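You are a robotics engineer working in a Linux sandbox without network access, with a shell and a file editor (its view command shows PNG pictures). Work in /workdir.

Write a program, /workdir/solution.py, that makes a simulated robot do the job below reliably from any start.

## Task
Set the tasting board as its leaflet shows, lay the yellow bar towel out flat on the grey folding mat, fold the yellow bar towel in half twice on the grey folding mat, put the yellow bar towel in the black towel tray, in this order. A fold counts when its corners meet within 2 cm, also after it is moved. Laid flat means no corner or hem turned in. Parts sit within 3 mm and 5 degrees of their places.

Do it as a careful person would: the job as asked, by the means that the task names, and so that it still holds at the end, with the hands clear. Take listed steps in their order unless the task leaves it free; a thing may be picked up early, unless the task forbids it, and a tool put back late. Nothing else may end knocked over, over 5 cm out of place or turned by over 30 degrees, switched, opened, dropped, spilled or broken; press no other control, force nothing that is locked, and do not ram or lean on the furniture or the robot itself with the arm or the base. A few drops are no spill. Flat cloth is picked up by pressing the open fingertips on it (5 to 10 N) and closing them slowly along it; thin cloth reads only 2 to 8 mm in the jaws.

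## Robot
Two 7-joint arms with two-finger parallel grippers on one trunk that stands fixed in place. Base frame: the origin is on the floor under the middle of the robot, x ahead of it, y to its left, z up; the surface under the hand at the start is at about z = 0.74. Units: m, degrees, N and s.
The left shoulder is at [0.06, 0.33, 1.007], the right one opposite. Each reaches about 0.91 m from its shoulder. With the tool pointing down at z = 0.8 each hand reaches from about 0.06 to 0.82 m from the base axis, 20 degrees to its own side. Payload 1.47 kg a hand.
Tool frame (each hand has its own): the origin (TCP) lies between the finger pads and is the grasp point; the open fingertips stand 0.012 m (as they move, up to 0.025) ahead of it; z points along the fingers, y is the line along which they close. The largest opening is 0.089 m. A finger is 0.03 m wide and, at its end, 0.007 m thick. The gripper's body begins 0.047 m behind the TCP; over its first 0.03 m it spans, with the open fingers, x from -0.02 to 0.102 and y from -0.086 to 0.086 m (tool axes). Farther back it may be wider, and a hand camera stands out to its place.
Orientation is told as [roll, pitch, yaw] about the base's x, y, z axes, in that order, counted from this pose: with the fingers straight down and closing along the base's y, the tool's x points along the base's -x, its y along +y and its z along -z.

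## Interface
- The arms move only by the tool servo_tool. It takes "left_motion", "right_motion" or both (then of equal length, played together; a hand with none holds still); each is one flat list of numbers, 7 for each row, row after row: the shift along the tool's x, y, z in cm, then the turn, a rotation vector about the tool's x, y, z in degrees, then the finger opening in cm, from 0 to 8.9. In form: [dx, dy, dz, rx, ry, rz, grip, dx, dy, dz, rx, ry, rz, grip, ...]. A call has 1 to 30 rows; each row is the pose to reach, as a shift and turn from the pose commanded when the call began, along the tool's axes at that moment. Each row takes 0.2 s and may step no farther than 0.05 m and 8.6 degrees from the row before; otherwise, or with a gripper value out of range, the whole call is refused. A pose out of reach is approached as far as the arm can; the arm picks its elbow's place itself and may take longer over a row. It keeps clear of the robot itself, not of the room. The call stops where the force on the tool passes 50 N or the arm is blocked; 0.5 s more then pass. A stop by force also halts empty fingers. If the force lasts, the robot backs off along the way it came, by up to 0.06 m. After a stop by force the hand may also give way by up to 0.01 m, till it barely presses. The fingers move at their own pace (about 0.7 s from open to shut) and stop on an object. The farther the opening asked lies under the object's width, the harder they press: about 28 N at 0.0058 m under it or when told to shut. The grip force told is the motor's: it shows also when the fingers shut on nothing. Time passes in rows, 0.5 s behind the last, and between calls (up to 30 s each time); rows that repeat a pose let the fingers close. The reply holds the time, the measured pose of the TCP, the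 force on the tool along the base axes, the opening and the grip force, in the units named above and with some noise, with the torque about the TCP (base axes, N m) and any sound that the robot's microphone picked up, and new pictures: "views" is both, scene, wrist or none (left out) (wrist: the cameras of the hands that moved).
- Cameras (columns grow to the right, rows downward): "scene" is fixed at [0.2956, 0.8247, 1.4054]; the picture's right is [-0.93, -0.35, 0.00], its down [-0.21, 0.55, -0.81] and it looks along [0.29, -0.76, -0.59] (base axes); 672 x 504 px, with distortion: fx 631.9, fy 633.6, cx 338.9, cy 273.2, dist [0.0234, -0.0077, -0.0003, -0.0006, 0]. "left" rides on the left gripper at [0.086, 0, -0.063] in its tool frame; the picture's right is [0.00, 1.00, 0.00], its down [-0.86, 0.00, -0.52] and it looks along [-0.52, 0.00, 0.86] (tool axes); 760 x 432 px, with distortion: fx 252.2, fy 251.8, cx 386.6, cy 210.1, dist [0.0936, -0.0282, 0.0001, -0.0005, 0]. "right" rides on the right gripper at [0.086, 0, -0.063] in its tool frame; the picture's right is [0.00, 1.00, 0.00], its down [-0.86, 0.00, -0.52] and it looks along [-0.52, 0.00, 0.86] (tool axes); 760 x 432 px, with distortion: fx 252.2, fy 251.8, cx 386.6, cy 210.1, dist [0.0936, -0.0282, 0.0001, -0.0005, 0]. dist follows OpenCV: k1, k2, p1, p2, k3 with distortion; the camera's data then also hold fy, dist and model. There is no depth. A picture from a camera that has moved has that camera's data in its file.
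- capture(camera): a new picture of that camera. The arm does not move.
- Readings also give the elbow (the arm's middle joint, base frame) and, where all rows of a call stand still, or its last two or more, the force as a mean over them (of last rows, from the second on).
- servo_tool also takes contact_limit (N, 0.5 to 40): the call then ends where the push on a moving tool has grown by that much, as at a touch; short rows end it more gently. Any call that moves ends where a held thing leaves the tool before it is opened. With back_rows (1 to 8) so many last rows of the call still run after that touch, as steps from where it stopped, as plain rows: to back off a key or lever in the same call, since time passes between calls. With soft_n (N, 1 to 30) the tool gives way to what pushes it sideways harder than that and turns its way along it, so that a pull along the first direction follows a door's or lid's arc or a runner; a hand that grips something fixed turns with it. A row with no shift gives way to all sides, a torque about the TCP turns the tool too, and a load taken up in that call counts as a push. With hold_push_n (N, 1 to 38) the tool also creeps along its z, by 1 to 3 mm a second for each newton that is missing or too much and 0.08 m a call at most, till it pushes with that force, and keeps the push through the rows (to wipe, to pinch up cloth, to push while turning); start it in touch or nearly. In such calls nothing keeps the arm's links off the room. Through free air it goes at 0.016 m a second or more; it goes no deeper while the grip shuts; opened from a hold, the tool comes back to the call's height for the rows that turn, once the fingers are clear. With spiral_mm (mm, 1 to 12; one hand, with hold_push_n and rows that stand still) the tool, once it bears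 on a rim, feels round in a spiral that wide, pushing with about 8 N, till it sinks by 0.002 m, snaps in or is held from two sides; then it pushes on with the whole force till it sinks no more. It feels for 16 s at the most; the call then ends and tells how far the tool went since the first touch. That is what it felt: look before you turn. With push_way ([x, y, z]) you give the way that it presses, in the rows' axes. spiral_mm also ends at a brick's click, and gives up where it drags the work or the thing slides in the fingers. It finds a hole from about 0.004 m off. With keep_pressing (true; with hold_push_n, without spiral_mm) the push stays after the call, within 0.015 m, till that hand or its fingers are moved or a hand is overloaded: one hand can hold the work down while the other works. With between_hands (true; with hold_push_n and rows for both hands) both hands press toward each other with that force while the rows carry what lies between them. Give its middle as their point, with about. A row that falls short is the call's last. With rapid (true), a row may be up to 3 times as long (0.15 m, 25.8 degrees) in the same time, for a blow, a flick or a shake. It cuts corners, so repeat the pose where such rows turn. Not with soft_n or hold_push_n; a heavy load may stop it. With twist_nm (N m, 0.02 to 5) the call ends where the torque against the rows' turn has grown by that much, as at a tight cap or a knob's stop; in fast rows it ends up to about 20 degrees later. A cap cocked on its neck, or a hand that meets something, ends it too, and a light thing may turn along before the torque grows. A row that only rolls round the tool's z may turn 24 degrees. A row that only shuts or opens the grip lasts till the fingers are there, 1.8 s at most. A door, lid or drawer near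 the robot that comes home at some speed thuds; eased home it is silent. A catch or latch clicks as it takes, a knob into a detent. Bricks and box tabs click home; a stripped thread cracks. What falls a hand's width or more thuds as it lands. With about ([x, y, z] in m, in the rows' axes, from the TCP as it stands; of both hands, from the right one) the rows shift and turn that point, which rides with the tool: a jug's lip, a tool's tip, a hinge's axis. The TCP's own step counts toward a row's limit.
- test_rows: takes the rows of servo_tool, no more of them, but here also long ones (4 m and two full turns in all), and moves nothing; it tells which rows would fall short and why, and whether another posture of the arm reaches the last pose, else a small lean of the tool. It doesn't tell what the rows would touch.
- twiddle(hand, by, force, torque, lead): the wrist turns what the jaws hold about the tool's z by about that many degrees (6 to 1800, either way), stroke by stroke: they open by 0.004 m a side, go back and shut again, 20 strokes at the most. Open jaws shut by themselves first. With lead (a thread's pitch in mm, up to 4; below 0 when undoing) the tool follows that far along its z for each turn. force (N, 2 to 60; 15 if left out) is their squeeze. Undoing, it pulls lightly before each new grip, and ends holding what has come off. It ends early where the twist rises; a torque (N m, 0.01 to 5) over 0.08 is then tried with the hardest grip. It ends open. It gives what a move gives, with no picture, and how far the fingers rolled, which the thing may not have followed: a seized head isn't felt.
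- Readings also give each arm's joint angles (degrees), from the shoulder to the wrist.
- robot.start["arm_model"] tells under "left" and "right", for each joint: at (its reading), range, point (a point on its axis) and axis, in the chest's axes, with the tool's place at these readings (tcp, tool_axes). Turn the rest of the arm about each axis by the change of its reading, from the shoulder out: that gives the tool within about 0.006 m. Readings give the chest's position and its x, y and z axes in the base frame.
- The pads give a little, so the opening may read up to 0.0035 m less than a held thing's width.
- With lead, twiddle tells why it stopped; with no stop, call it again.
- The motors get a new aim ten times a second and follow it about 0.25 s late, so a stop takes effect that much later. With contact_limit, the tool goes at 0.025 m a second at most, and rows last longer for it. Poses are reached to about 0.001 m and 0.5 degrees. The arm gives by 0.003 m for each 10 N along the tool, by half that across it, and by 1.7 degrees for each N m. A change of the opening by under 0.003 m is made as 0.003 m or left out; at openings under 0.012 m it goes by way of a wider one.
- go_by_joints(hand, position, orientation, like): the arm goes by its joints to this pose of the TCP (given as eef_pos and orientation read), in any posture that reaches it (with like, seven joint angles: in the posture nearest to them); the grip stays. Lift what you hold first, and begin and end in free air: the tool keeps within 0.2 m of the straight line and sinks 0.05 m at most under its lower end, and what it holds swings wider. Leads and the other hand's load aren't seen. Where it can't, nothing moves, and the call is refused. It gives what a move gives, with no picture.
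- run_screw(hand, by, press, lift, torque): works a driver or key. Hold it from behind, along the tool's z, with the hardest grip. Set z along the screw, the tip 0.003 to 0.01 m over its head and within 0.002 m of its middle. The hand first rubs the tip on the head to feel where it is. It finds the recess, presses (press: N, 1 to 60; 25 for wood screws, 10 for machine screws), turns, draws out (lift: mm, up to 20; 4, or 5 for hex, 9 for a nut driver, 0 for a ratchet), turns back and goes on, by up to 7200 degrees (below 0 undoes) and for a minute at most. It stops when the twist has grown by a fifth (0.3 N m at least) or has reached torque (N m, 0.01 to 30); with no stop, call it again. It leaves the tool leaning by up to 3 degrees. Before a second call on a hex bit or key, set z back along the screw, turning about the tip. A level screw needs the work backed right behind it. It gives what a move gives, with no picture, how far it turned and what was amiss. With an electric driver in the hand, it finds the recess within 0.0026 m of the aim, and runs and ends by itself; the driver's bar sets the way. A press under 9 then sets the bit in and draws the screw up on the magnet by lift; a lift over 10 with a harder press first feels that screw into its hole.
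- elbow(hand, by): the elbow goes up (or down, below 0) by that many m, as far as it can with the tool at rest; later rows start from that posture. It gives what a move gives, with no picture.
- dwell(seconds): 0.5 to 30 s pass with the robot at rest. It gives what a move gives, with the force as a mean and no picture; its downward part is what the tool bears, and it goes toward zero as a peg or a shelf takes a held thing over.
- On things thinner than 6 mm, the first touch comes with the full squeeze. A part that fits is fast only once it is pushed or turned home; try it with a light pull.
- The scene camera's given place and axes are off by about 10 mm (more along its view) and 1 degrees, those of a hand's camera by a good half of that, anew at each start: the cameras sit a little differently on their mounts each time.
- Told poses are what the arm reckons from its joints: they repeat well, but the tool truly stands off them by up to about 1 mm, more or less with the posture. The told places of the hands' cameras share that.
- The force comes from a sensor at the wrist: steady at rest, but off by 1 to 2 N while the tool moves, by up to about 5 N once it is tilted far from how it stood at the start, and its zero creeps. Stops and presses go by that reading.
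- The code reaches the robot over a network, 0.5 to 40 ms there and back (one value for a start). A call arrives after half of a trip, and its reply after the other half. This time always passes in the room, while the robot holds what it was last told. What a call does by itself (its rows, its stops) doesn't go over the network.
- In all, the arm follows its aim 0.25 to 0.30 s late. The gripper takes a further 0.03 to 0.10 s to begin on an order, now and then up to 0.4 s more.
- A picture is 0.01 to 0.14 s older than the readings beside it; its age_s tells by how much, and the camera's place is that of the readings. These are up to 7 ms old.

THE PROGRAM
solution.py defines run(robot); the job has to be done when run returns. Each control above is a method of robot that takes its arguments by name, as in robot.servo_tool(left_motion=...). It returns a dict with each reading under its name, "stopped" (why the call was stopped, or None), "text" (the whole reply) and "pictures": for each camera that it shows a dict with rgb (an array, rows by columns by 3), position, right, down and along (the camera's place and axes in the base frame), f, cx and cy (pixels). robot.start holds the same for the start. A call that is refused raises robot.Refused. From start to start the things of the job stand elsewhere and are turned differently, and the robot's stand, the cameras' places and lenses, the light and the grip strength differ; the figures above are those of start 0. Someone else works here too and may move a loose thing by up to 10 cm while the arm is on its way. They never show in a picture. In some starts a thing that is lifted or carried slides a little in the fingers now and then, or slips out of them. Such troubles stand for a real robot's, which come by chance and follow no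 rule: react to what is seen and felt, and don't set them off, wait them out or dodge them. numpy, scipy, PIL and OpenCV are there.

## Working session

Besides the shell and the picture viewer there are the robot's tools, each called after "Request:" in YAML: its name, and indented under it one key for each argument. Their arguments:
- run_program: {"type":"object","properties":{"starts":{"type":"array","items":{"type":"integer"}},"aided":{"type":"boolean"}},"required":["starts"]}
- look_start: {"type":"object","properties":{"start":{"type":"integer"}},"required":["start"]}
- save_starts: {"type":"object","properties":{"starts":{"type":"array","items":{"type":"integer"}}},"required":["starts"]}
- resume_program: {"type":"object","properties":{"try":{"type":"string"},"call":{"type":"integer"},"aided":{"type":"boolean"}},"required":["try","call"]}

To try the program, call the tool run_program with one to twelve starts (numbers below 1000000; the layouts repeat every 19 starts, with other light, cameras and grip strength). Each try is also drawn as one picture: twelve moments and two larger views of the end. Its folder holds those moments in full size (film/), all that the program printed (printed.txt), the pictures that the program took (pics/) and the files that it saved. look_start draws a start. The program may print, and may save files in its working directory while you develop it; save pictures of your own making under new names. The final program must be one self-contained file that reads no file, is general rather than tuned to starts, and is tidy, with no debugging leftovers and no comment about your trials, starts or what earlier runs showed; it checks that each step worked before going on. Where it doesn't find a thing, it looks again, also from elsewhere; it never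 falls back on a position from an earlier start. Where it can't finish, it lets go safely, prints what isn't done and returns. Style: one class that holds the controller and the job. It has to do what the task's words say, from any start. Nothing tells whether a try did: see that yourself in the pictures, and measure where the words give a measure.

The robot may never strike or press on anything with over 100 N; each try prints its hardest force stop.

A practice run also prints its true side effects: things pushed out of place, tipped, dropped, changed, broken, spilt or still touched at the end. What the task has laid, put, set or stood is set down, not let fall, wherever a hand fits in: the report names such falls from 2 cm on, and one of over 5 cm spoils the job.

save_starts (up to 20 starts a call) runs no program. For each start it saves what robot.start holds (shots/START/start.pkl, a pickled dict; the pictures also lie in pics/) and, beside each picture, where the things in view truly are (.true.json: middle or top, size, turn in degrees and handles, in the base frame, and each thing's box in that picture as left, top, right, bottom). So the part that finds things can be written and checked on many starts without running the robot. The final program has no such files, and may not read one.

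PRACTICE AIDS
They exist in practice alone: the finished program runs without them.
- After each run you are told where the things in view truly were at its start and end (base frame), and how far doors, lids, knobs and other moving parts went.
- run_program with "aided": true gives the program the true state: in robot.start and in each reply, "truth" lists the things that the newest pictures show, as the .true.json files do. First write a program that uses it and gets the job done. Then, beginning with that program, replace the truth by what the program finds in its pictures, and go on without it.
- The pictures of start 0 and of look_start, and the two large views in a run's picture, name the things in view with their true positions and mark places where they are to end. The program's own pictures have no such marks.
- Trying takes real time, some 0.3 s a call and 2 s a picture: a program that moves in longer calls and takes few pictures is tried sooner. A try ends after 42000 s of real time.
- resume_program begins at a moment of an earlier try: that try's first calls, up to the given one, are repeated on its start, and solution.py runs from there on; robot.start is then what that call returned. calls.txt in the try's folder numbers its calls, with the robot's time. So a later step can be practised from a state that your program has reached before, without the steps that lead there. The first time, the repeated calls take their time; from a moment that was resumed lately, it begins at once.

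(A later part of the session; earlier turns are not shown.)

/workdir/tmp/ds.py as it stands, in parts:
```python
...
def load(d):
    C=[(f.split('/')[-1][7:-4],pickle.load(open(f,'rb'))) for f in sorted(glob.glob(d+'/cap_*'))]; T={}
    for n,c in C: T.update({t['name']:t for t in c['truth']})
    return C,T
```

```bash
cd /workdir; cat src/30_see.py src/40_board.py src/90_run.py
```

```text
    # ------------------------------------------------------------------ pictures

    def look(self, camera):
        return self.view(self.robot.capture(camera=camera)['pictures'][camera], camera)

    def view(self, picture, camera):
        """A picture with its camera's data, colour maps and the hand that took it."""
        view = dict(picture, camera=camera, tool=self.tool(camera), width=self.width(camera))
        view['axes'] = np.array([picture['right'], picture['down'], picture['along']])
        view['image'] = cv2.GaussianBlur(picture['rgb'].astype(np.float32), (0, 0), 0.7)
        hue, sat, value = cv2.split(cv2.cvtColor(view['image'] / 255, cv2.COLOR_RGB2HSV))
        for name, (middle, spread, least) in HUES.items():
            view[name] = ramp(abs(wrap(hue - middle)), 1.5 * spread, spread) * ramp(sat, least / 2, least)
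        view['white'] = ramp(sat, 0.24, 0.12) * ramp(value, 0.2, 0.35)
        slopes = [cv2.Sobel(view['image'], -1, *way) for way in ((1, 0), (0, 1))]
        view['edge'] = ramp(norm(np.dstack(slopes), axis=2) / 8, 3, 15)
        view['free'] = ~self.shadow(view, [(self.fingers(view['width']), view['tool'])])
        return view

    @staticmethod
    def fingers(width):
        tip = tip_length(width)
        return {'solids': [np.array([(x, side * (width / 2 + y), tip - back)
                                     for back, thick in ((0, 0.007), (0.04, 0.02), (0.075, 0.04))
                                     for x in (-0.015, 0.015) for y in (0, thick)]) for side in (1, -1)]}

    def project(self, view, points, mount=None):
        """Pixels of points of the base frame; mount is the camera's offset from its told place."""
        mount = self.mount[view['camera']] if mount is None else mount
        seen = (np.asarray(points) - view['position']) @ view['axes'].T - mount[3:]
        seen = seen @ cv2.Rodrigues(mount[:3])[0]
        depth = np.maximum(seen[..., 2], 1e-3)
        x, y = seen[..., 0] / depth, seen[..., 1] / depth
        k1, k2, p1, p2, _ = view['dist']
        r2 = np.minimum(x * x + y * y, 3.2)
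        gain = 1 + k1 * r2 + k2 * r2 * r2
        return np.stack([view['f'] * (x * gain + 2 * p1 * x * y + p2 * (r2 + 2 * x * x)) + view['cx'],
                         view['fy'] * (y * gain + p1 * (r2 + 2 * y * y) + 2 * p2 * x * y) + view['cy']], -1)

    @staticmethod
    def sample(image, pixels):
        pixels = np.atleast_2d(pixels).astype(np.float32)
        flat = pixels.ndim == 2
        values = cv2.remap(image.astype(np.float32, copy=False), pixels[None] if flat else pixels,
                           None, cv2.INTER_LINEAR)
        return values[0] if flat else values

    def shadow(self, view, things, margin=3):
        """Mask of the pixels that the given (shape, pose) pairs cover."""
        mask = np.zeros(view['rgb'].shape[:2], np.uint8)
        for shape, pose in things:
            for solid in shape['solids']:
                pixels = np.clip(self.project(view, carry(pose, solid)), -5000, 5000)
                cv2.fillConvexPoly(mask, cv2.convexHull(pixels.round().astype(np.int32)), 1)
        return cv2.dilate(mask, np.ones((2 * margin + 1,) * 2, np.uint8)) > 0

    def outline(self, view, shape, pose):
        """Short pieces (start, end; own frame) of the edges that a shape shows in a view."""
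        def pieces(line):
            counts = np.ceil(norm(np.diff(line, axis=0), axis=1) / shape['step'] + 1e-9).astype(int)
            marks = np.r_[0, np.cumsum(counts)]
            cuts = np.stack([np.interp(np.arange(marks[-1] + 1), marks, column) for column in line.T], 1)
            return np.stack([cuts[:-1], cuts[1:]], 1)

        def outside(edges, covers):
            for j in covers:
                corners = pixels[j][hulls[j]]
                sides = np.roll(corners, -1, 0) - corners
                offsets = self.project(view, carry(pose, edges.mean(1)))[:, None] - corners
                beyond = offsets[..., 0] * sides[:, 1] - offsets[..., 1] * sides[:, 0]
                edges = edges[(beyond > 0.3 * norm(sides, axis=1)).any(1)]
            return edges

        solids = shape['solids']
        pixels = [self.project(view, carry(pose, solid)).astype(np.float32) for solid in solids]
        hulls = [cv2.convexHull(corners, returnPoints=False).ravel() for corners in pixels]
        every = range(len(solids))
        return np.concatenate(
            [outside(pieces(line), [j for j in every if solids[j][0, 2] >= line[0, 2]]) for line in shape['lines']]
            + [outside(pieces(solids[i][np.r_[hulls[i], hulls[i][0]]]), [j for j in every if j != i]) for i in every])

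    def match(self, view, edges, free, reach, slide):
        """For each piece of edge the nearest edge in the picture: its pixel, normal and weight."""
        start, end = self.project(view, edges).transpose(1, 0, 2)
        middle, along = (start + end) / 2, end - start
        normal = along[:, ::-1] * (1, -1) / (norm(along, axis=1, keepdims=True) + 1e-9)
        shown = (self.sample(free, middle) > 0.99) & (norm(along, axis=1) > 0.5)
        shown &= ((middle > 4) & (middle < vec(*free.shape[::-1]) - 5)).all(1)
        if slide and shown.any():
            shifts = np.array(list(itertools.product(range(-slide, slide + 1), repeat=2)))
            spots = middle[shown] + shifts[:, None]
            step = self.sample(view['image'], spots + normal[shown]) - self.sample(view['image'], spots - normal[shown])
            middle = middle + shifts[np.minimum(norm(step, axis=-1), 40).mean(1).argmax()]
        offsets = np.arange(-reach - 1, reach + 1.01, 0.5)
        profile = self.sample(view['image'], middle[:, None] + normal[:, None] * offsets[:, None])
        slope = norm(profile[:, 2:] - profile[:, :-2], axis=-1)
        before, here, after, offsets = slope[:, :-2], slope[:, 1:-1], slope[:, 2:], offsets[2:-2]
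        peak = (here >= before) & (here >= after)
        best = np.arange(len(here)), (np.minimum(here, 30) * peak * np.exp(-(offsets / reach) ** 2)).argmax(1)
        bend = np.minimum(before[best] - 2 * here[best] + after[best], -1e-3)
        offset = offsets[best[1]] + 0.25 * (before[best] - after[best]) / bend * peak[best]
        weight = ramp(here[best], 3, 12) * peak[best]
        return (middle + normal * offset[:, None])[shown], normal[shown], weight[shown], shown

    def fit(self, views, shape, pose, slack, reaches=(4, 3, 2, 2, 1.5), slide=0, hiders=(), calibrate=False):
        """Move a shape till its edges lie on those in the views.

        slack tells how far it may go along and about its own axes (m, degrees). With calibrate, the
        camera's mount is fitted too. Returns the pose and the share of its edges that were found,
        counted in the direction that has fewest.
        """
        def moved(x):
            step = np.eye(4)
            step[:3, :3], step[:3, 3] = cv2.Rodrigues(np.radians(x[3:6]))[0], x[:3]
            return pose @ step

        def misfit(x):
            return np.concatenate([((self.project(view, carry(moved(x), points), x[6:]) - found) * normal).sum(1)
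                                   for view, points, found, normal, _ in matches])

        camera = views[0]['camera']
        frees = [view['free'] & ~self.shadow(view, hiders) for view in views]
        scale = np.r_[slack, np.full(6, 0.01 * calibrate)]
        loose = np.flatnonzero(scale)
        x = np.r_[np.zeros(6), self.mount[camera]]
        for stage, reach in enumerate(reaches):
            matches = []
            for view, free in zip(views, frees):
                edges = self.outline(view, shape, moved(x))
                *found, shown = self.match(view, carry(moved(x), edges), free, reach, slide * (stage == 0))
                matches.append((view, edges[shown].mean(1), *found))
            weight = np.concatenate([m[-1] for m in matches])
            if weight.sum() < 8:
                return pose, 0.0
            for turn in range(3):
                error = misfit(x)
                trust = weight if slide and stage == turn == 0 else weight / (1 + (3 * error / reach) ** 2)
                slopes = np.stack([(misfit(x + 1e-3 * scale * (np.arange(12) == i)) - error) * 1e3 for i in loose], 1)
                x[loose] -= scale[loose] * np.linalg.solve(
                    slopes.T * trust @ slopes + np.eye(len(loose)),
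                    slopes.T * trust @ error + x[loose] / scale[loose])
            self.mount[camera] = x[6:].copy()
        normals = np.concatenate([m[3] for m in matches])
        found = normals.T * (weight * ramp(abs(misfit(x)), 1.2, 0.6)) @ normals
        return moved(x), float(np.linalg.eigvals(np.linalg.solve(normals.T @ normals + np.eye(2), found)).real.min())

    def level(self, view, image, area, height, cell):
        """An image of a view as it falls on a level plane; rows go along x, columns along y."""
        xs, ys = (np.arange(low, high, cell) for low, high in area)
        grid = np.stack(np.broadcast_arrays(xs[:, None], ys[None], TABLE + height), -1)
        return self.sample(image, self.project(view, grid))

    def candidates(self, views, shape, colour, count):
        """The likeliest poses of a thing on the table, by the clues that all views share."""
        cell = 0.0025
        layers = []
        for clue, _, points in shape['clues']:
            seen, shown = (sum(self.level(view, image(view), WORK_AREA, points[0, 2], cell) for view in views)
                           for image in (lambda v: v[colour if clue == 'own' else clue] * v['free'],
                                         lambda v: v['free']))
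            layers.append(seen / np.maximum(shown, min(3, len(views))))
        scores = []
        for turn in shape['turns']:
            score = 0
            for layer, (_, weight, points) in zip(layers, shape['clues']):
                cells = np.round(carry(frame((0, 0), turn), points)[:, :2] / cell).astype(int)
                half = abs(cells).max()
                kernel = np.zeros((2 * half + 1,) * 2, np.float32)
                np.add.at(kernel, tuple((cells + half).T), weight / len(points))
                score = score + cv2.filter2D(layer, -1, kernel)
            scores.append(score)
        best = np.max(scores, 0)
        peaks = np.argwhere((best == ndimage.maximum_filter(best, 11)) & (best > 0.2))
        peaks = sorted(map(tuple, peaks), key=lambda peak: -best[peak])[:count]
        return [(frame(np.array(WORK_AREA)[:, 0] + cell * vec(*peak),
                       shape['turns'][np.argmax([score[peak] for score in scores])]), best[peak])
                for peak in peaks]

    # ------------------------------------------------------------------ the tasting board

    def seat(self, name):
        return self.board @ frame(PARTS[name][2], z=PARTS[name][0]['floor'])

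    def seated(self, name):
        """Whether the part was last seen standing in its place."""
        if name not in self.parts:
            return False
        offset = np.linalg.inv(self.seat(name)) @ self.parts[name]
        square = PARTS[name][0] is not SIGN or abs(wrap(heading(offset[:2, 0]), 180)) < 4
        return square and norm(offset[:3, 3]) < 0.0028

    def others(self, name=None):
        """Shapes and poses of all parts but the named one."""
        things = [(PARTS[other][0], pose) for other, pose in self.parts.items() if other != name]
        if self.held and self.held[0] != name:
            things.append((PARTS[self.held[0]][0], self.tool(LEFT) @ self.held[1]))
        return things

    def fit_part(self, views, name, pose, slide=0, hiders=()):
        """Fit an upright part near a pose. A sign is tried at several places along its plate, and turns."""
        shape = PARTS[name][0]
        slack = 0.005, 0.005, 0, 0, 0, 8 * (shape is SIGN)
        best = self.fit(views, shape, pose, slack, slide=slide, hiders=hiders)
        for along, turn in ((0.004, 0), (-0.004, 0), (0, 9), (0, -9), (0.008, 0), (-0.008, 0)):
            if shape is SIGN and best[1] < 0.8:
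                other = self.fit(views, shape, pose @ frame((along, 0), turn, 0), slack, slide=slide, hiders=hiders)
                best = max(best, other, key=lambda fit: fit[1])
        return best

    def fit_board(self, views, slide=0):
        """Bring the board's pose up to date; False if it isn't where it was."""
        pose, share = self.fit(views, BOARD, self.board, (0.01, 0.01, 0, 0, 0, 3), slide=slide, hiders=self.others())
        if share > 0.6:
            self.board = pose
        return share > 0.6

    def find_board(self, views):
        first = self.board is None
        fits = []
        mount = self.mount[LEFT]
        for (pose, _), flip in itertools.product(self.candidates(views, BOARD, None, 2), (0, 180)):
            pose, share = self.fit(views, BOARD, pose @ frame((0, 0), flip, 0), (0.02, 0.02, 0, 0, 0, 5),
                                   slide=10, calibrate=first)
            fits.append((share, pose, self.mount[LEFT]))
            self.mount[LEFT] = mount
        share, pose, mount = max(fits, key=lambda fit: fit[0], default=(0, None, None))
        if share < 0.42:
            return False
        self.board, self.mount[LEFT] = pose, mount
        if first:
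            close = []
            for yaw in (270, 180, 90):
                self.travel({LEFT: aim(pose[:2, 3] + 0.03 * unit(yaw), 0.92, yaw, -8 * unit(yaw))})
                close.append(self.look(LEFT))
            if self.fit(close, BOARD, pose, (0.003, 0.003, 0, 0, 0, 1), slide=6)[1] > 0.4:
                self.board, _ = self.fit(views + close, BOARD, pose, (0.02, 0.02, 0, 0, 0, 5), slide=6, calibrate=True)
        return True

    def find_part(self, views, name):
        shape, colour, _ = PARTS[name]
        if self.coloured(views, name, self.seat(name)):
            pose, share = self.fit_part(views, name, self.seat(name))
            if share > 0.48:
                return pose
        for pose, score in self.candidates(views, shape, colour, 4):
            pose, share = self.fit_part(views, name, pose)
            if share > 0.42 and share * score > 0.22 and self.coloured(views, name, pose):
                return pose
        return None

    def coloured(self, views, name, pose):
        """Whether what stands at a pose has the part's colour."""
        shape, colour, _ = PARTS[name]
        points = carry(pose, np.vstack([clue[2] for clue in shape['clues'][:2]]))

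        def amount(kind):
            return sum(self.sample(view[kind] * view['free'], self.project(view, points)).sum() for view in views)
        rivals = max(amount(other) for other in COLUMNS if other != colour)
        return amount(colour) > max(rivals, 0.12 * amount('free'))

    def survey(self, wanted):
        """Find the board and the parts from above; look from other places too while a wanted one is missing."""
        views = []
        for shift, height in (((0, 0), 1.06), ((0.06, -0.04), 1.02), ((-0.04, 0.05), 1.02), ((0.12, 0), 1.08)):
            views = views[-2:]
            for *xy, yaw in ((0.38, 0.19, 90), (0.45, 0.12, 180), (0.45, 0.38, 180), (0.38, 0.40, 270)):
                self.travel({LEFT: aim(vec(*xy) + shift, height, yaw)})
                views.append(self.look(LEFT))
            if not self.find_board(views):
                continue
            found = {name: self.find_part(views, name) for name in PARTS if not (self.held and self.held[0] == name)}
            self.parts = {name: pose for name, pose in found.items() if pose is not None}
            if all(name in self.parts for name in wanted):
                return
        missing = [name for name in wanted if name not in self.parts]
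        raise RuntimeError(f'cannot find the {missing[0] if missing else "tasting board"}')

    def grasp_yaws(self, name):
        """Turns of the hand for taking a part, those that leave the fingers most room first."""
        shape, pose = PARTS[name][0], self.parts[name]
        middle = easy_yaw(LEFT, pose[:2, 3])
        if shape is SIGN:
            yaw = middle + wrap(heading(pose[:2, 0]) - middle, 180)
            return [yaw, yaw - 180 * np.sign(yaw - middle)]
        near = np.vstack([np.full((1, 3), 9.0)] + [carry(other, np.vstack(kind['solids'] + kind['lines']))
                                                   for kind, other in self.others(name)])
        near = near[near[:, 2] > pose[2, 3] + shape['hold'] - 0.003]

        def room(yaw):
            beside = abs(carry(np.linalg.inv(frame(pose[:2, 3], yaw)), near)[:, :2])
            gap = norm(np.maximum(beside - (0.015, shape['opening'] / 2 + 0.014), 0), axis=1).min()
            return min(gap, 0.02) - abs(yaw - middle) * 2e-5
        return sorted(middle + np.arange(-130, 131, 10), key=room, reverse=True)

    def grasp_pose(self, name, yaw):
        shape, pose = PARTS[name][0], self.parts[name]
        if shape is SIGN:
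            yaw += wrap(heading(pose[:2, 0]) - yaw, 180)
        return aim(pose[:2, 3], pose[2, 3] + shape['hold'] + tip_length(shape['width']), yaw)

    def take_part(self, name):
        """Take a part by its top; False if it was gone or the fingers missed it."""
        shape = PARTS[name][0]

        def above(yaw, z):
            grasp = self.grasp_pose(name, yaw)
            return aim(grasp[:2], z, grasp[3])
        yaws = self.grasp_yaws(name)
        yaw = next((yaw for yaw in yaws if self.reaches(LEFT, above(yaw, 0.93), self.grasp_pose(name, yaw))), yaws[0])
        aside = 50 * np.sign(easy_yaw(LEFT, self.parts[name][:2, 3]) - yaw) * (shape is SIGN)
        self.travel({LEFT: above(yaw, 0.88) + (0, 0, 0, aside, 0, 0)}, clear=0.9, grip=OPEN)
        views = []
        for last in (False, True):
            views.append(self.look(LEFT))
            pose, share = self.fit_part(views, name, self.parts[name], slide=0 if last else 5)
            self.note('take', name, share, (pose - self.parts[name])[:2, 3] * 1000)
            if share < 0.45 or not self.coloured(views[-1:], name, pose):
                return False
            self.parts[name] = pose
            if not last:
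                self.go(LEFT, above(yaw, 0.875), grip=shape['opening'], rest=2)
                self.go(LEFT, above(yaw, pose[2, 3] + shape['height'] + 0.036), rest=1)
        grasp = self.grasp_pose(name, yaw)
        self.go(LEFT, above(yaw, self.pose(LEFT)[2]))
        if self.feel(LEFT, grasp, 4, pace=0.005) or norm(self.pose(LEFT)[:3] - grasp[:3]) > 0.004:
            return False
        closing = [max(shape['width'] + 0.004, 0.013), *[max(shape['width'] - 0.008, 0)] * 3]
        self.play({LEFT: [(grasp, width) for width in closing]})
        if not self.holds(shape):
            self.go(LEFT, grip=shape['opening'], rest=3)
            return False
        in_hand = np.linalg.inv(self.tool(LEFT)) @ self.parts.pop(name)
        in_hand[1, 3] = 0
        self.held = name, in_hand
        return True

    def holds(self, shape):
        return -0.0045 < self.width(LEFT) - shape['width'] < 0.003

    def check_held(self, view):
        """See how the part sits in the fingers now; False if it is no longer there."""
        name, in_hand = self.held
        shape = PARTS[name][0]
        if not self.holds(shape):
            return False
        pose, share = self.fit([view], shape, view['tool'] @ in_hand, (0.001, 0.001, 0.0005, 0.5, 0.5, 0.5 * (shape is SIGN)))
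        self.note('held', name, share, (np.linalg.inv(view['tool']) @ pose - in_hand)[:3, 3] * 1000)
        self.held = name, np.linalg.inv(view['tool']) @ pose
        return True

    def over_seat(self, name, yaw, gap):
        """The hand's pose that holds the part upright with its foot that far over its seat."""
        in_hand = self.held[1]
        part = matrix(aim((0, 0), 0, yaw)) @ in_hand
        turn = heading(part[:2, 0]) - heading(self.board[:2, 0])
        if PARTS[name][0] is SIGN:
            turn -= wrap(turn, 180)
        return unmatrix(self.seat(name) @ frame((0, 0), turn, gap) @ np.linalg.inv(in_hand), yaw)

    def seat_part(self, name):
        """Carry the held part to its place and set it down there; False if it was lost on the way."""
        shape = PARTS[name][0]
        for attempt in range(5):
            middle = easy_yaw(LEFT, self.seat(name)[:2, 3])
            yaw = middle + wrap(heading(self.board[:2, 0]) - middle, 180)
            over = self.over_seat(name, yaw, shape['rim'] + 0.012)
            far = norm(self.pose(LEFT)[:2] - over[:2]) > 0.006
            self.travel({LEFT: over}, clear=self.over_seat(name, yaw, 0.092)[2] if far else 0)
            view = self.look(LEFT)
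            if not self.check_held(view):
                return False
            if not self.fit_board([view], slide=4):
                self.survey([])
                continue
            self.go(LEFT, self.over_seat(name, yaw, shape['rim'] + 0.004), pace=0.01, rest=1)
            self.go(LEFT, self.over_seat(name, yaw, shape['rim'] + 0.002))
            self.feel(LEFT, self.over_seat(name, yaw, -0.004), 2.5, pace=0.002)
            gap = self.pose(LEFT)[2] - self.over_seat(name, yaw, 0)[2]
            self.note('gap', name, gap * 1000, self.reading['left_force'])
            if gap < 0.002:
                self.go(LEFT, grip=shape['opening'] - 0.003, rest=3)
                self.held, self.parts[name] = None, self.seat(name)
                self.go(LEFT, self.shifted(LEFT, up=0.03), aim(self.told[LEFT], 0.885, self.told[LEFT][3]), pace=0.02)
                return True
        raise RuntimeError(f'the {name} does not go into its place')

    def set_part(self, name):
        for _ in range(5):
            if name not in self.parts:
                self.survey([name])
            if self.seated(name):
                return
            if self.take_part(name) and self.seat_part(name):
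                self.go(LEFT, grip=OPEN, rest=3)
                view = self.look(LEFT)
                self.parts[name], share = self.fit_part([view], name, self.seat(name))
                self.note('set', name, share, (self.parts[name] - self.seat(name))[:2, 3] * 1000)
                if share > 0.5 and self.fit_board([view]) and self.seated(name):
                    return
            self.held = None
            self.parts.pop(name, None)
        raise RuntimeError(f'the {name} is not in its place')

    def set_board(self):
        self.survey(PARTS)
        for _ in range(3):
            for name in PARTS:
                self.set_part(name)
            self.survey(PARTS)
            if all(map(self.seated, PARTS)):
                return
        raise RuntimeError('not every part stays in its place')

    def run(self):
        try:
            self.travel({RIGHT: aim((0.3, -0.45), 1.05, -200)})
            self.set_board()
        except RuntimeError as error:
            print('Not done:', error)


def run(robot):
    Job(robot).run()
```

```bash
cd /workdir; cat dev/dbg.py; cat tmp/mk.sh; cat tmp/calls.py tmp/pics.py tmp/rp.py tmp/ed.py; ls runs | tail -20; for s in 228 235 229; do echo == $s; grep -v look runs/019_start$s/log.txt; done
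```

```text
"Records every call so that a try can be replayed offline."
import pickle, numpy as np, os, glob, traceback, time
np.set_printoptions(precision=3,suppress=True,linewidth=220)
def log(*a):
    with open('log.txt','a') as f: print(*[round(x,3) if isinstance(x,float) else x for x in a],file=f)
class Rec:
    def __init__(s,r):
        s.r=r; s.Refused=r.Refused; s.start=r.start; s.n=0; os.makedirs('rec',exist_ok=True); s.save('start',{},r.start)
    def save(s,name,kw,out): pickle.dump((name,kw,dict(out)),open('rec/%04d_%s.pkl'%(s.n,name),'wb')); s.n+=1
    def __getattr__(s,name):
        def f(**kw):
            out=getattr(s.r,name)(**kw); s.save(name,kw,out)
            if name=='capture':
                t=[t for t in out.get('truth') or [] if 'towel' in t['name'] and 'own_corners' in t]
                log('#%d look'%(s.n-1),kw['camera'],*([t[0]['own_corners'],t[0]['top_z'],t[0]['lies_open']] if t else []))
            elif name=='servo_tool':
                ex=[l for l in out['text'].split('\n') if ':' not in l or len(l)>110]
                if ex and 'as much as was asked' not in ex[0] and 'contact_limit' not in kw: log('#%d !!'%(s.n-1),str(ex)[:300])
            elif name=='test_rows' and 'short' in out['text']: log('#%d test'%(s.n-1),out['text'].replace('\n',' ')[:400])
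            return out
        return f
def launch(robot,step=None):
    src=''.join(open(f).read() for f in sorted(glob.glob('/workdir/src/*.py'))); open('main.py','w').write(src)
    g={}; exec(compile(src,'main.py','exec'),g); g['Job'].note=lambda s,*a:log('  t%.0f'%s.reading['time_s'],*a); g['print']=lambda *a:(log('PRINT',*a),print(*a))
    try:
        if step: step(g['Job'](Rec(robot)),g)
        else: g['run'](Rec(robot))
    except Exception: log(traceback.format_exc()); raise
# stub that runs src/ with recording; the checksum tells versions apart
cd /workdir; cat src/*.py > /tmp/m.py; python -m pyflakes /tmp/m.py 2>/dev/null; python -c "exec(open('/tmp/m.py').read())" || exit 1
printf "import sys; sys.path.insert(0,'/workdir/dev')\nimport dbg  # %s\ndef run(robot): dbg.launch(robot)\n" "$(md5sum < /tmp/m.py | cut -c1-8)" > solution.py
import sys,glob,pickle,numpy as np
# calls.py dir from to [hands]
d,a,b=sys.argv[1],int(sys.argv[2]),int(sys.argv[3]); hs=sys.argv[4] if len(sys.argv)>4 else 'l'
for f in sorted(glob.glob(d+'/rec/*'))[a:b+1]:
    n,kw,o=pickle.load(open(f,'rb')); i=f.split('/')[-1][:4]
    if n in('capture','test_rows'): print(i,n[:4],kw.get('camera','')); continue
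    s=''
    for h in('left','right'):
        if h[0] in hs: s+=' %s %s y%.0f w%.4f g%.0f F%s'%(h[0],o[h+'_eef_pos'],o[h+'_orientation'][2],o[h+'_width'],o[h+'_grasp_force'],o[h+'_force'])
    print(i,'t%.1f'%o['time_s'],s.replace(', ',' '),''.join(k[0] for k in kw if 'motion' not in k),(o.get('stopped') or '')[:90],[l[:80] for l in o['text'].split('\n') if 'sound' in l or 'heard' in l] or '')
import sys,glob,pickle,cv2,numpy as np
# pics.py out cols scale crop|- dir:idx,idx ...
out,cols,sc,crop=sys.argv[1],int(sys.argv[2]),float(sys.argv[3]),sys.argv[4]; ims=[]
for a in sys.argv[5:]:
    d,ix=a.split(':')
    for i in ix.split(','):
        n,kw,o=pickle.load(open(glob.glob('/workdir/runs/%s/rec/%04d*'%(d,int(i)))[0],'rb')); im=o['pictures'][kw['camera']]['rgb'][:,:,::-1]
        if crop!='-': c=list(map(int,crop.split(','))); im=im[c[1]:c[3],c[0]:c[2]]
        im=cv2.resize(im,None,fx=sc,fy=sc,interpolation=cv2.INTER_CUBIC if sc>1 else cv2.INTER_AREA); cv2.putText(im,d.split('t')[-1]+' #'+i,(4,16),0,.5,(0,0,255),1); ims.append(im)
H=max(i.shape[0] for i in ims);W=max(i.shape[1] for i in ims); o=np.zeros(((len(ims)+cols-1)//cols*H,cols*W,3),np.uint8)
for k,i in enumerate(ims): o[k//cols*H:k//cols*H+i.shape[0],k%cols*W:k%cols*W+i.shape[1]]=i
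cv2.imwrite(out,o)
"offline helpers on recorded tries"
import sys,glob,pickle,numpy as np,cv2
np.set_printoptions(precision=3,suppress=True,linewidth=200)
exec(''.join(open(f).read() for f in sorted(glob.glob('/workdir/src/*.py'))))
Job.note=lambda s,*a:None
class Fake: pass
def recs(d): return sorted(glob.glob('/workdir/runs/%s/rec/*'%d))
def job(d):
    f=Fake(); f.start=pickle.load(open(recs(d)[0],'rb'))[2]; j=Job(f); j.F=recs(d); return j
def getview(j,i):
    n,kw,o=pickle.load(open(j.F[i],'rb')); k=i
    while 'capture' in j.F[k] or 'test' in j.F[k]: k-=1
    j.reading=pickle.load(open(j.F[k],'rb'))[2]; v=j.view(o['pictures'][kw['camera']],kw['camera']); v['truth']=o.get('truth'); return v
def calib(j):
    V=[getview(j,i) for i in range(len(j.F)) if 'capture' in j.F[i] and i<17]; it=iter(V[4:]); j.travel=lambda *a,**k:None; j.look=lambda c:next(it); j.find_board(V[:4]); return V
import glob
def rep(a,b):
    hits=[f for f in glob.glob('/workdir/src/*.py') if a in open(f).read()]
    assert len(hits)==1 and open(hits[0]).read().count(a)==1,(hits,a)
    s=open(hits[0]).read(); open(hits[0],'w').write(s.replace(a,b))
def between(a,b,new):
    "replace from a up to (not including) b"
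    hits=[f for f in glob.glob('/workdir/src/*.py') if a in open(f).read()]; assert len(hits)==1,(hits,a)
    s=open(hits[0]).read(); i=s.index(a); k=s.index(b,i+1) if b else len(s); open(hits[0],'w').write(s[:i]+new+s[k:])
017_start201
017_start202
017_start203
017_start204
017_start205
017_start206
017_start207
017_start208
018_start213
018_start217
018_start221
019_start221
019_start228
019_start229
019_start230
019_start231
019_start233
019_start234
019_start235
019_start243
== 228
  t40 take orange sign 0.911 [-0.522 -0.355]
  t44 take orange sign 0.896 [-0.169  0.116]
  t51 held orange sign 0.817 [-0.611  0.915 -0.058]
  t55 gap orange sign -0.324 [0.3, -0.2, 0.2]
  t60 set orange sign 0.751 [ 0.111 -0.867]
  t64 take green sign 0.826 [-0.441 -0.317]
  t68 take green sign 0.765 [-0.249  0.106]
  t76 held green sign 0.726 [-0.237  0.763 -0.019]
  t80 gap green sign -0.379 [0.4, -0.2, 0.4]
  t85 set green sign 0.687 [ 0.193 -0.523]
  t88 take purple sign 0.931 [-0.263  0.192]
  t92 take purple sign 0.821 [-0.222 -0.094]
  t100 held purple sign 0.049 [ 0.329  0.573 -0.004]
  t104 gap purple sign 6.703 [0.3, -0.4, -0.3]
  t104 held purple sign 0.29 [2.215 0.552 0.359]
  t107 gap purple sign 9.354 [0.2, -0.3, -0.6]
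  t108 held purple sign 0.533 [0.706 0.066 0.088]
  t112 gap purple sign 7.079 [0.5, -1.6, -0.8]
  t112 held purple sign 0.536 [ 1.157 -0.369  0.081]
  t116 gap purple sign 6.704 [0.8, -1.1, 0.1]
  t117 held purple sign 0.458 [ 1.038 -0.348  0.066]
  t120 gap purple sign 6.64 [0.4, -1.0, 0.2]
PRINT Not done: the purple sign does not go into its place
== 235
  t42 take orange sign 0.971 [-0.139  0.245]
  t46 take orange sign 0.947 [-0.026 -0.033]
  t53 held orange sign 0.699 [ 0.174 -0.149  0.13 ]
  t57 gap orange sign -0.129 [0.1, 0.3, 0.0]
  t62 set orange sign 0.755 [-0.276 -0.119]
  t66 take green sign 0.918 [-0.182 -0.026]
  t70 take green sign 0.84 [0.133 0.068]
  t81 held green sign 0.396 [2.244 0.893 0.418]
  t83 gap green sign 12.779 [0.1, -0.1, -0.3]
  t84 held green sign 0.594 [-0.154 -0.347  0.34 ]
  t88 gap green sign 3.052 [-0.2, 0.2, 0.2]
  t89 held green sign 0.563 [-0.033  0.043  0.173]
  t92 gap green sign 12.282 [-0.1, 0.0, 0.0]
  t93 held green sign 0.527 [0.046 0.138 0.081]
  t96 gap green sign 11.503 [0.1, 0.1, -0.1]
  t96 held green sign 0.508 [-0.115 -0.055  0.101]
  t99 gap green sign 12.099 [0.1, 0.2, -0.3]
PRINT Not done: the green sign does not go into its place
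== 229
  t40 take orange sign 0.923 [-0.269 -0.036]
  t45 take orange sign 0.948 [ 0.085 -0.027]
  t52 held orange sign 0.843 [-0.767  0.063  0.354]
  t57 gap orange sign -0.153 [0.0, 0.0, 0.6]
  t62 set orange sign 0.719 [-0.028  0.002]
  t66 take green sign 0.907 [0.088 0.145]
  t70 take green sign 0.877 [ 0.01  -0.071]
  t78 held green sign 0.769 [0.136 0.159 0.091]
  t82 gap green sign -0.189 [-0.1, -0.1, 0.6]
  t88 set green sign 0.725 [0.293 0.118]
  t92 take purple sign 0.786 [0.065 0.102]
  t96 take purple sign 0.846 [-0.041  0.095]
PRINT Not done: cannot find the purple sign
```

```bash
cd /workdir; for s in 228 235 229; do echo == $s; grep look runs/019_start$s/log.txt | tr '\n' ' '; echo; done; python tmp/calls.py runs/019_start229 58 80 l;
```

```text
== 228
#4 look left #6 look left #8 look left #10 look left #12 look left #14 look left #16 look left #19 look left #22 look left #27 look left #34 look left #37 look left #40 look left #45 look left #52 look left #55 look left #58 look left #63 look left #68 look left #73 look left #78 look left #83 look left 
== 235
#4 look left #6 look left #8 look left #10 look left #12 look left #14 look left #16 look left #19 look left #22 look left #27 look left #34 look left #37 look left #40 look left #45 look left #50 look left #55 look left #60 look left #65 look left 
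== 229
#4 look left #6 look left #8 look left #10 look left #12 look left #14 look left #16 look left #19 look left #22 look left #27 look left #34 look left #37 look left #40 look left #45 look left #52 look left #55 look left #58 look left #63 look left #65 look left #67 look left #69 look left #71 look left #73 look left #75 look left #77 look left #79 look left #81 look left #83 look left #85 look left #87 look left #89 look left #91 look left #93 look left #95 look left 
0058 capt left
0059 t96.9  l [0.3656 0.3359 0.8564] y-134 w0.0296 g0 F[0.0 -0.2 0.0]   
0060 t98.9  l [0.3662 0.3368 0.8222] y-134 w0.0296 g0 F[0.1 -0.1 0.0] c  
0061 t100.2  l [0.3661 0.3368 0.8222] y-134 w0.0080 g28 F[0.3 -0.2 0.0]   
0062 t106.1  l [0.5184 0.0798 0.8543] y85 w0.0000 g20 F[0.1 -0.2 -0.1]  stopped in row 28 (left hand): the held thing left the tool; the commanded pose is now the 
0063 capt left
0064 t109.1  l [0.3798 0.1903 1.0598] y90 w0.0000 g22 F[-0.1 -0.1 0.0]   
0065 capt left
0066 t113.2  l [0.4504 0.1198 1.0592] y180 w0.0000 g21 F[0.0 -0.1 0.1]   
0067 capt left
0068 t116.0  l [0.4494 0.3803 1.0597] y180 w0.0000 g21 F[-0.2 -0.1 0.2]   
0069 capt left
0070 t120.0  l [0.3798 0.3999 1.0601] y-90 w0.0000 g21 F[0.0 -0.1 0.1]   
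0071 capt left
0072 t130.8  l [0.4403 0.1495 1.0203] y90 w0.0000 g21 F[0.0 0.1 0.1]   
0073 capt left
0074 t134.6  l [0.5104 0.0806 1.0194] y180 w0.0000 g21 F[-0.1 -0.2 0.0]   
0075 capt left
0076 t137.5  l [0.5098 0.3403 1.0201] y180 w0.0000 g21 F[-0.3 -0.1 0.0]   
0077 capt left
0078 t141.5  l [0.4399 0.3601 1.0196] y-90 w0.0000 g21 F[0.0 -0.1 0.0]   
0079 capt left
0080 t152.9  l [0.3403 0.2401 1.0196] y90 w0.0000 g21 F[0.0 -0.2 0.0]   
```

```bash
cd /workdir; python tmp/pics.py tmp/a.png 3 1.3 230,100,560,432 019_start228:45,63,68 019_start235:27,45,50 019_start229:45,58,63; python tmp/calls.py runs/019_start228 58 68 l; python tmp/calls.py runs/019_start235 40 50 l; grep -h -i -E "slid|slip|drop|fell|moved" runs/019_start2{28,29,35}/*.txt | cut -c1-300 | head -20; ls runs/019_start228
```

```text
0058 capt left
0059 t93.3  l [0.5395 0.3421 0.8563] y102 w0.0304 g0 F[0.6 0.1 -0.3]   
0060 t95.2  l [0.539 0.3416 0.8213] y102 w0.0304 g0 F[0.4 -0.7 0.0] c  
0061 t96.7  l [0.5406 0.3413 0.823] y102 w0.0080 g26 F[0.4 -0.5 0.1]   
0062 t100.1  l [0.5523 0.1175 0.8538] y86 w0.0080 g25 F[0.1 -0.1 0.1]   
0063 capt left
0064 t101.1  l [0.5527 0.1183 0.8455] y86 w0.0080 g26 F[0.4 0.3 -0.6]   
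0065 t102.0  l [0.553 0.1183 0.8438] y86 w0.0080 g26 F[0.5 0.1 -0.1]   
0066 t103.5  l [0.5528 0.1182 0.8387] y86 w0.0080 g26 F[0.3 -0.4 -0.3] c stopped in row 5 (left hand): the force on the tool changed by as much as was asked; the c 
0067 t104.5  l [0.5536 0.118 0.8541] y86 w0.0080 g26 F[0.4 0.1 -0.4]   
0068 capt left
0040 capt left
0041 t70.9  l [0.2322 0.2497 0.8557] y-130 w0.0296 g0 F[0.0 0.2 -0.1]   
0042 t72.8  l [0.232 0.2495 0.8216] y-130 w0.0296 g0 F[0.0 0.3 -0.1] c  
0043 t74.5  l [0.2332 0.2498 0.8216] y-130 w0.0080 g27 F[0.1 0.4 -0.2]   
0044 t80.7  l [0.4586 0.3013 0.8531] y90 w0.0080 g28 F[0.1 0.3 -0.3]   
0045 capt left
0046 t81.7  l [0.4579 0.3033 0.8454] y90 w0.0080 g28 F[0.2 0.3 -0.3]   
0047 t82.5  l [0.4589 0.3034 0.8438] y90 w0.0080 g28 F[0.2 -0.2 0.1]   
0048 t83.4  l [0.4587 0.3035 0.8438] y90 w0.0080 g28 F[0.1 -0.1 -0.3] c stopped in row 2 (left hand): the force on the tool changed by as much as was asked; the c 
0049 t84.4  l [0.4577 0.3044 0.8529] y90 w0.0080 g28 F[0.0 0.3 -0.5]   
0050 capt left
calls.txt
film
film.png
log.txt
main.py
pics
printed.txt
rec
solution.py
```

View /workdir/tmp/a.png

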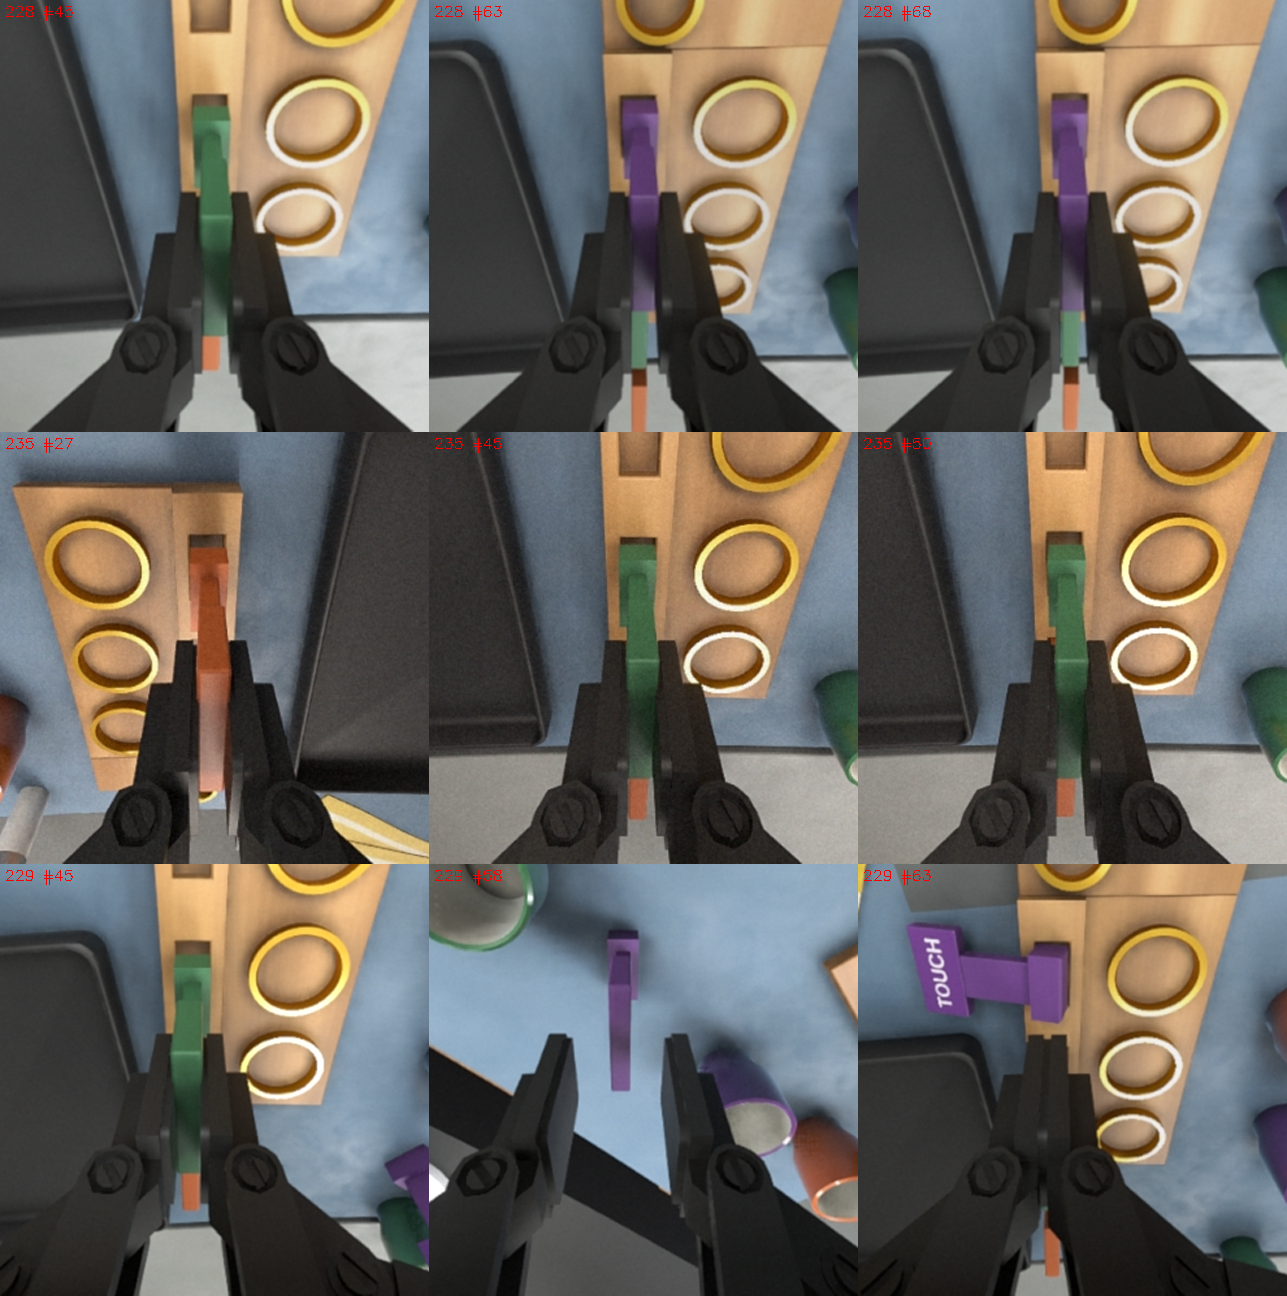

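```bash
cd /workdir; grep -v look runs/018_start221/log.txt | head -30; python tmp/calls.py runs/018_start221 15 110 l | grep -B6 -A2 "left the tool"; python - <<'E'
import pickle,glob
for d in sorted(glob.glob('/workdir/runs/0*')):
    for f in sorted(glob.glob(d+'/rec/*servo*')):
        n,kw,o=pickle.load(open(f,'rb'))
        if o['stopped'] and 'left the tool' in o['stopped']: print(f,o['time_s'],o['left_eef_pos'],o['text'][-400:].replace('\n',' | '))
E
cat runs/019_start229/calls.txt | sed -n 55,66p | cut -c1-200
```

```text
#17 test left hand would fall short: row 25, 26 (row 25: the arm would meet the robot's body; short by 0.016 m and 0.0 degrees; another posture of the arm reaches the last pose)
Traceback (most recent call last):
  File "/workdir/dev/dbg.py", line 27, in launch
    else: g['run'](Rec(robot))
          ~~~~~~~~^^^^^^^^^^^^
  File "main.py", line 644, in run
    Job(robot).run()
    ~~~~~~~~~~~~~~^^
  File "main.py", line 640, in run
    self.set_board()
    ~~~~~~~~~~~~~~^^
  File "main.py", line 632, in set_board
    self.set_part(name)
    ~~~~~~~~~~~~~^^^^^^
  File "main.py", line 614, in set_part
    self.survey([name])
    ~~~~~~~~~~~^^^^^^^^
  File "main.py", line 503, in survey
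    raise RuntimeError(f'cannot find the {missing[0] if missing else "tasting board"}')
RuntimeError: cannot find the orange sign

0021 t46.8  l [0.2115 0.3385 0.8754] y77 w0.0296 g0 F[0.4 0.4 -0.1]   
0022 t48.1  l [0.2113 0.338 0.8564] y76 w0.0296 g0 F[0.5 0.2 0.1]   
0023 capt left
0024 t48.9  l [0.211 0.338 0.8562] y77 w0.0296 g0 F[0.6 0.3 0.0]   
0025 t51.0  l [0.2123 0.338 0.8225] y77 w0.0296 g0 F[0.3 0.5 0.1] c  
0026 t58.2  l [0.2122 0.338 0.8224] y76 w0.0081 g6 F[0.3 0.5 0.1]   
0027 t64.6  l [0.4533 0.3846 0.9076] y-92 w0.0000 g22 F[0.3 0.6 0.1]  stopped in row 30 (left hand): the held thing left the tool; the commanded pose is now the 
0028 capt left
0029 t71.0  l [0.3799 0.1902 1.0601] y90 w0.0000 g22 F[0.5 0.3 -0.1]   
/workdir/runs/018_start213/rec/0138_servo_tool.pkl 219.7 [0.3827, 0.1073, 0.9023] ght_grasp_force: 0.0 | right_joint angles: [41.1, -20.6, -31.0, 120.6, -10.5, 77.3, 14.2] | right_elbow: [0.0319, -0.39, 1.2968] | left joints allow a turn about the tool's z of: [160.0, -240.0] | chest position: [0.0, 0.0001, 1.0068] | chest axes: [[1.0, 0.0, -0.0001], [0.0, 1.0, 0.0], [0.0001, 0.0, 1.0]] | stopped in row 6 (left hand): the held thing left the tool; the commanded pose is now the measured one
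/workdir/runs/018_start221/rec/0027_servo_tool.pkl 64.6 [0.4533, 0.3846, 0.9076] sp_force: 0.0 | right_joint angles: [2.5, -17.0, 1.6, 120.7, 0.6, 76.4, 3.7] | right_elbow: [0.0251, -0.3302, 1.3031] | left joints allow a turn about the tool's z of: [310.0, -90.0] | chest position: [-0.0001, 0.0003, 1.0071] | chest axes: [[1.0, 0.0001, 0.0001], [-0.0001, 1.0, 0.0], [-0.0001, 0.0, 1.0]] | stopped in row 30 (left hand): the held thing left the tool; the commanded pose is now the measured one
/workdir/runs/019_start229/rec/0062_servo_tool.pkl 106.1 [0.5184, 0.0798, 0.8543] asp_force: 0.1 | right_joint angles: [-149.8, 56.0, 145.5, 136.6, -28.1, 93.8, 27.1] | right_elbow: [-0.1139, -0.466, 1.2068] | left joints allow a turn about the tool's z of: [110.0, -280.0] | chest position: [0.0001, 0.0001, 1.007] | chest axes: [[1.0, 0.0, -0.0001], [0.0, 1.0, 0.0], [0.0001, 0.0, 1.0]] | stopped in row 28 (left hand): the held thing left the tool; the commanded pose is now the measured one
55 92.0 s capture
56 95.1 s servo_tool
57 96.0 s servo_tool
58 96.1 s capture
59 96.9 s servo_tool
60 98.9 s servo_tool
61 100.2 s servo_tool
62 106.1 s servo_tool
63 106.1 s capture
64 109.1 s servo_tool
65 109.2 s capture
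66 113.2 s servo_tool
```

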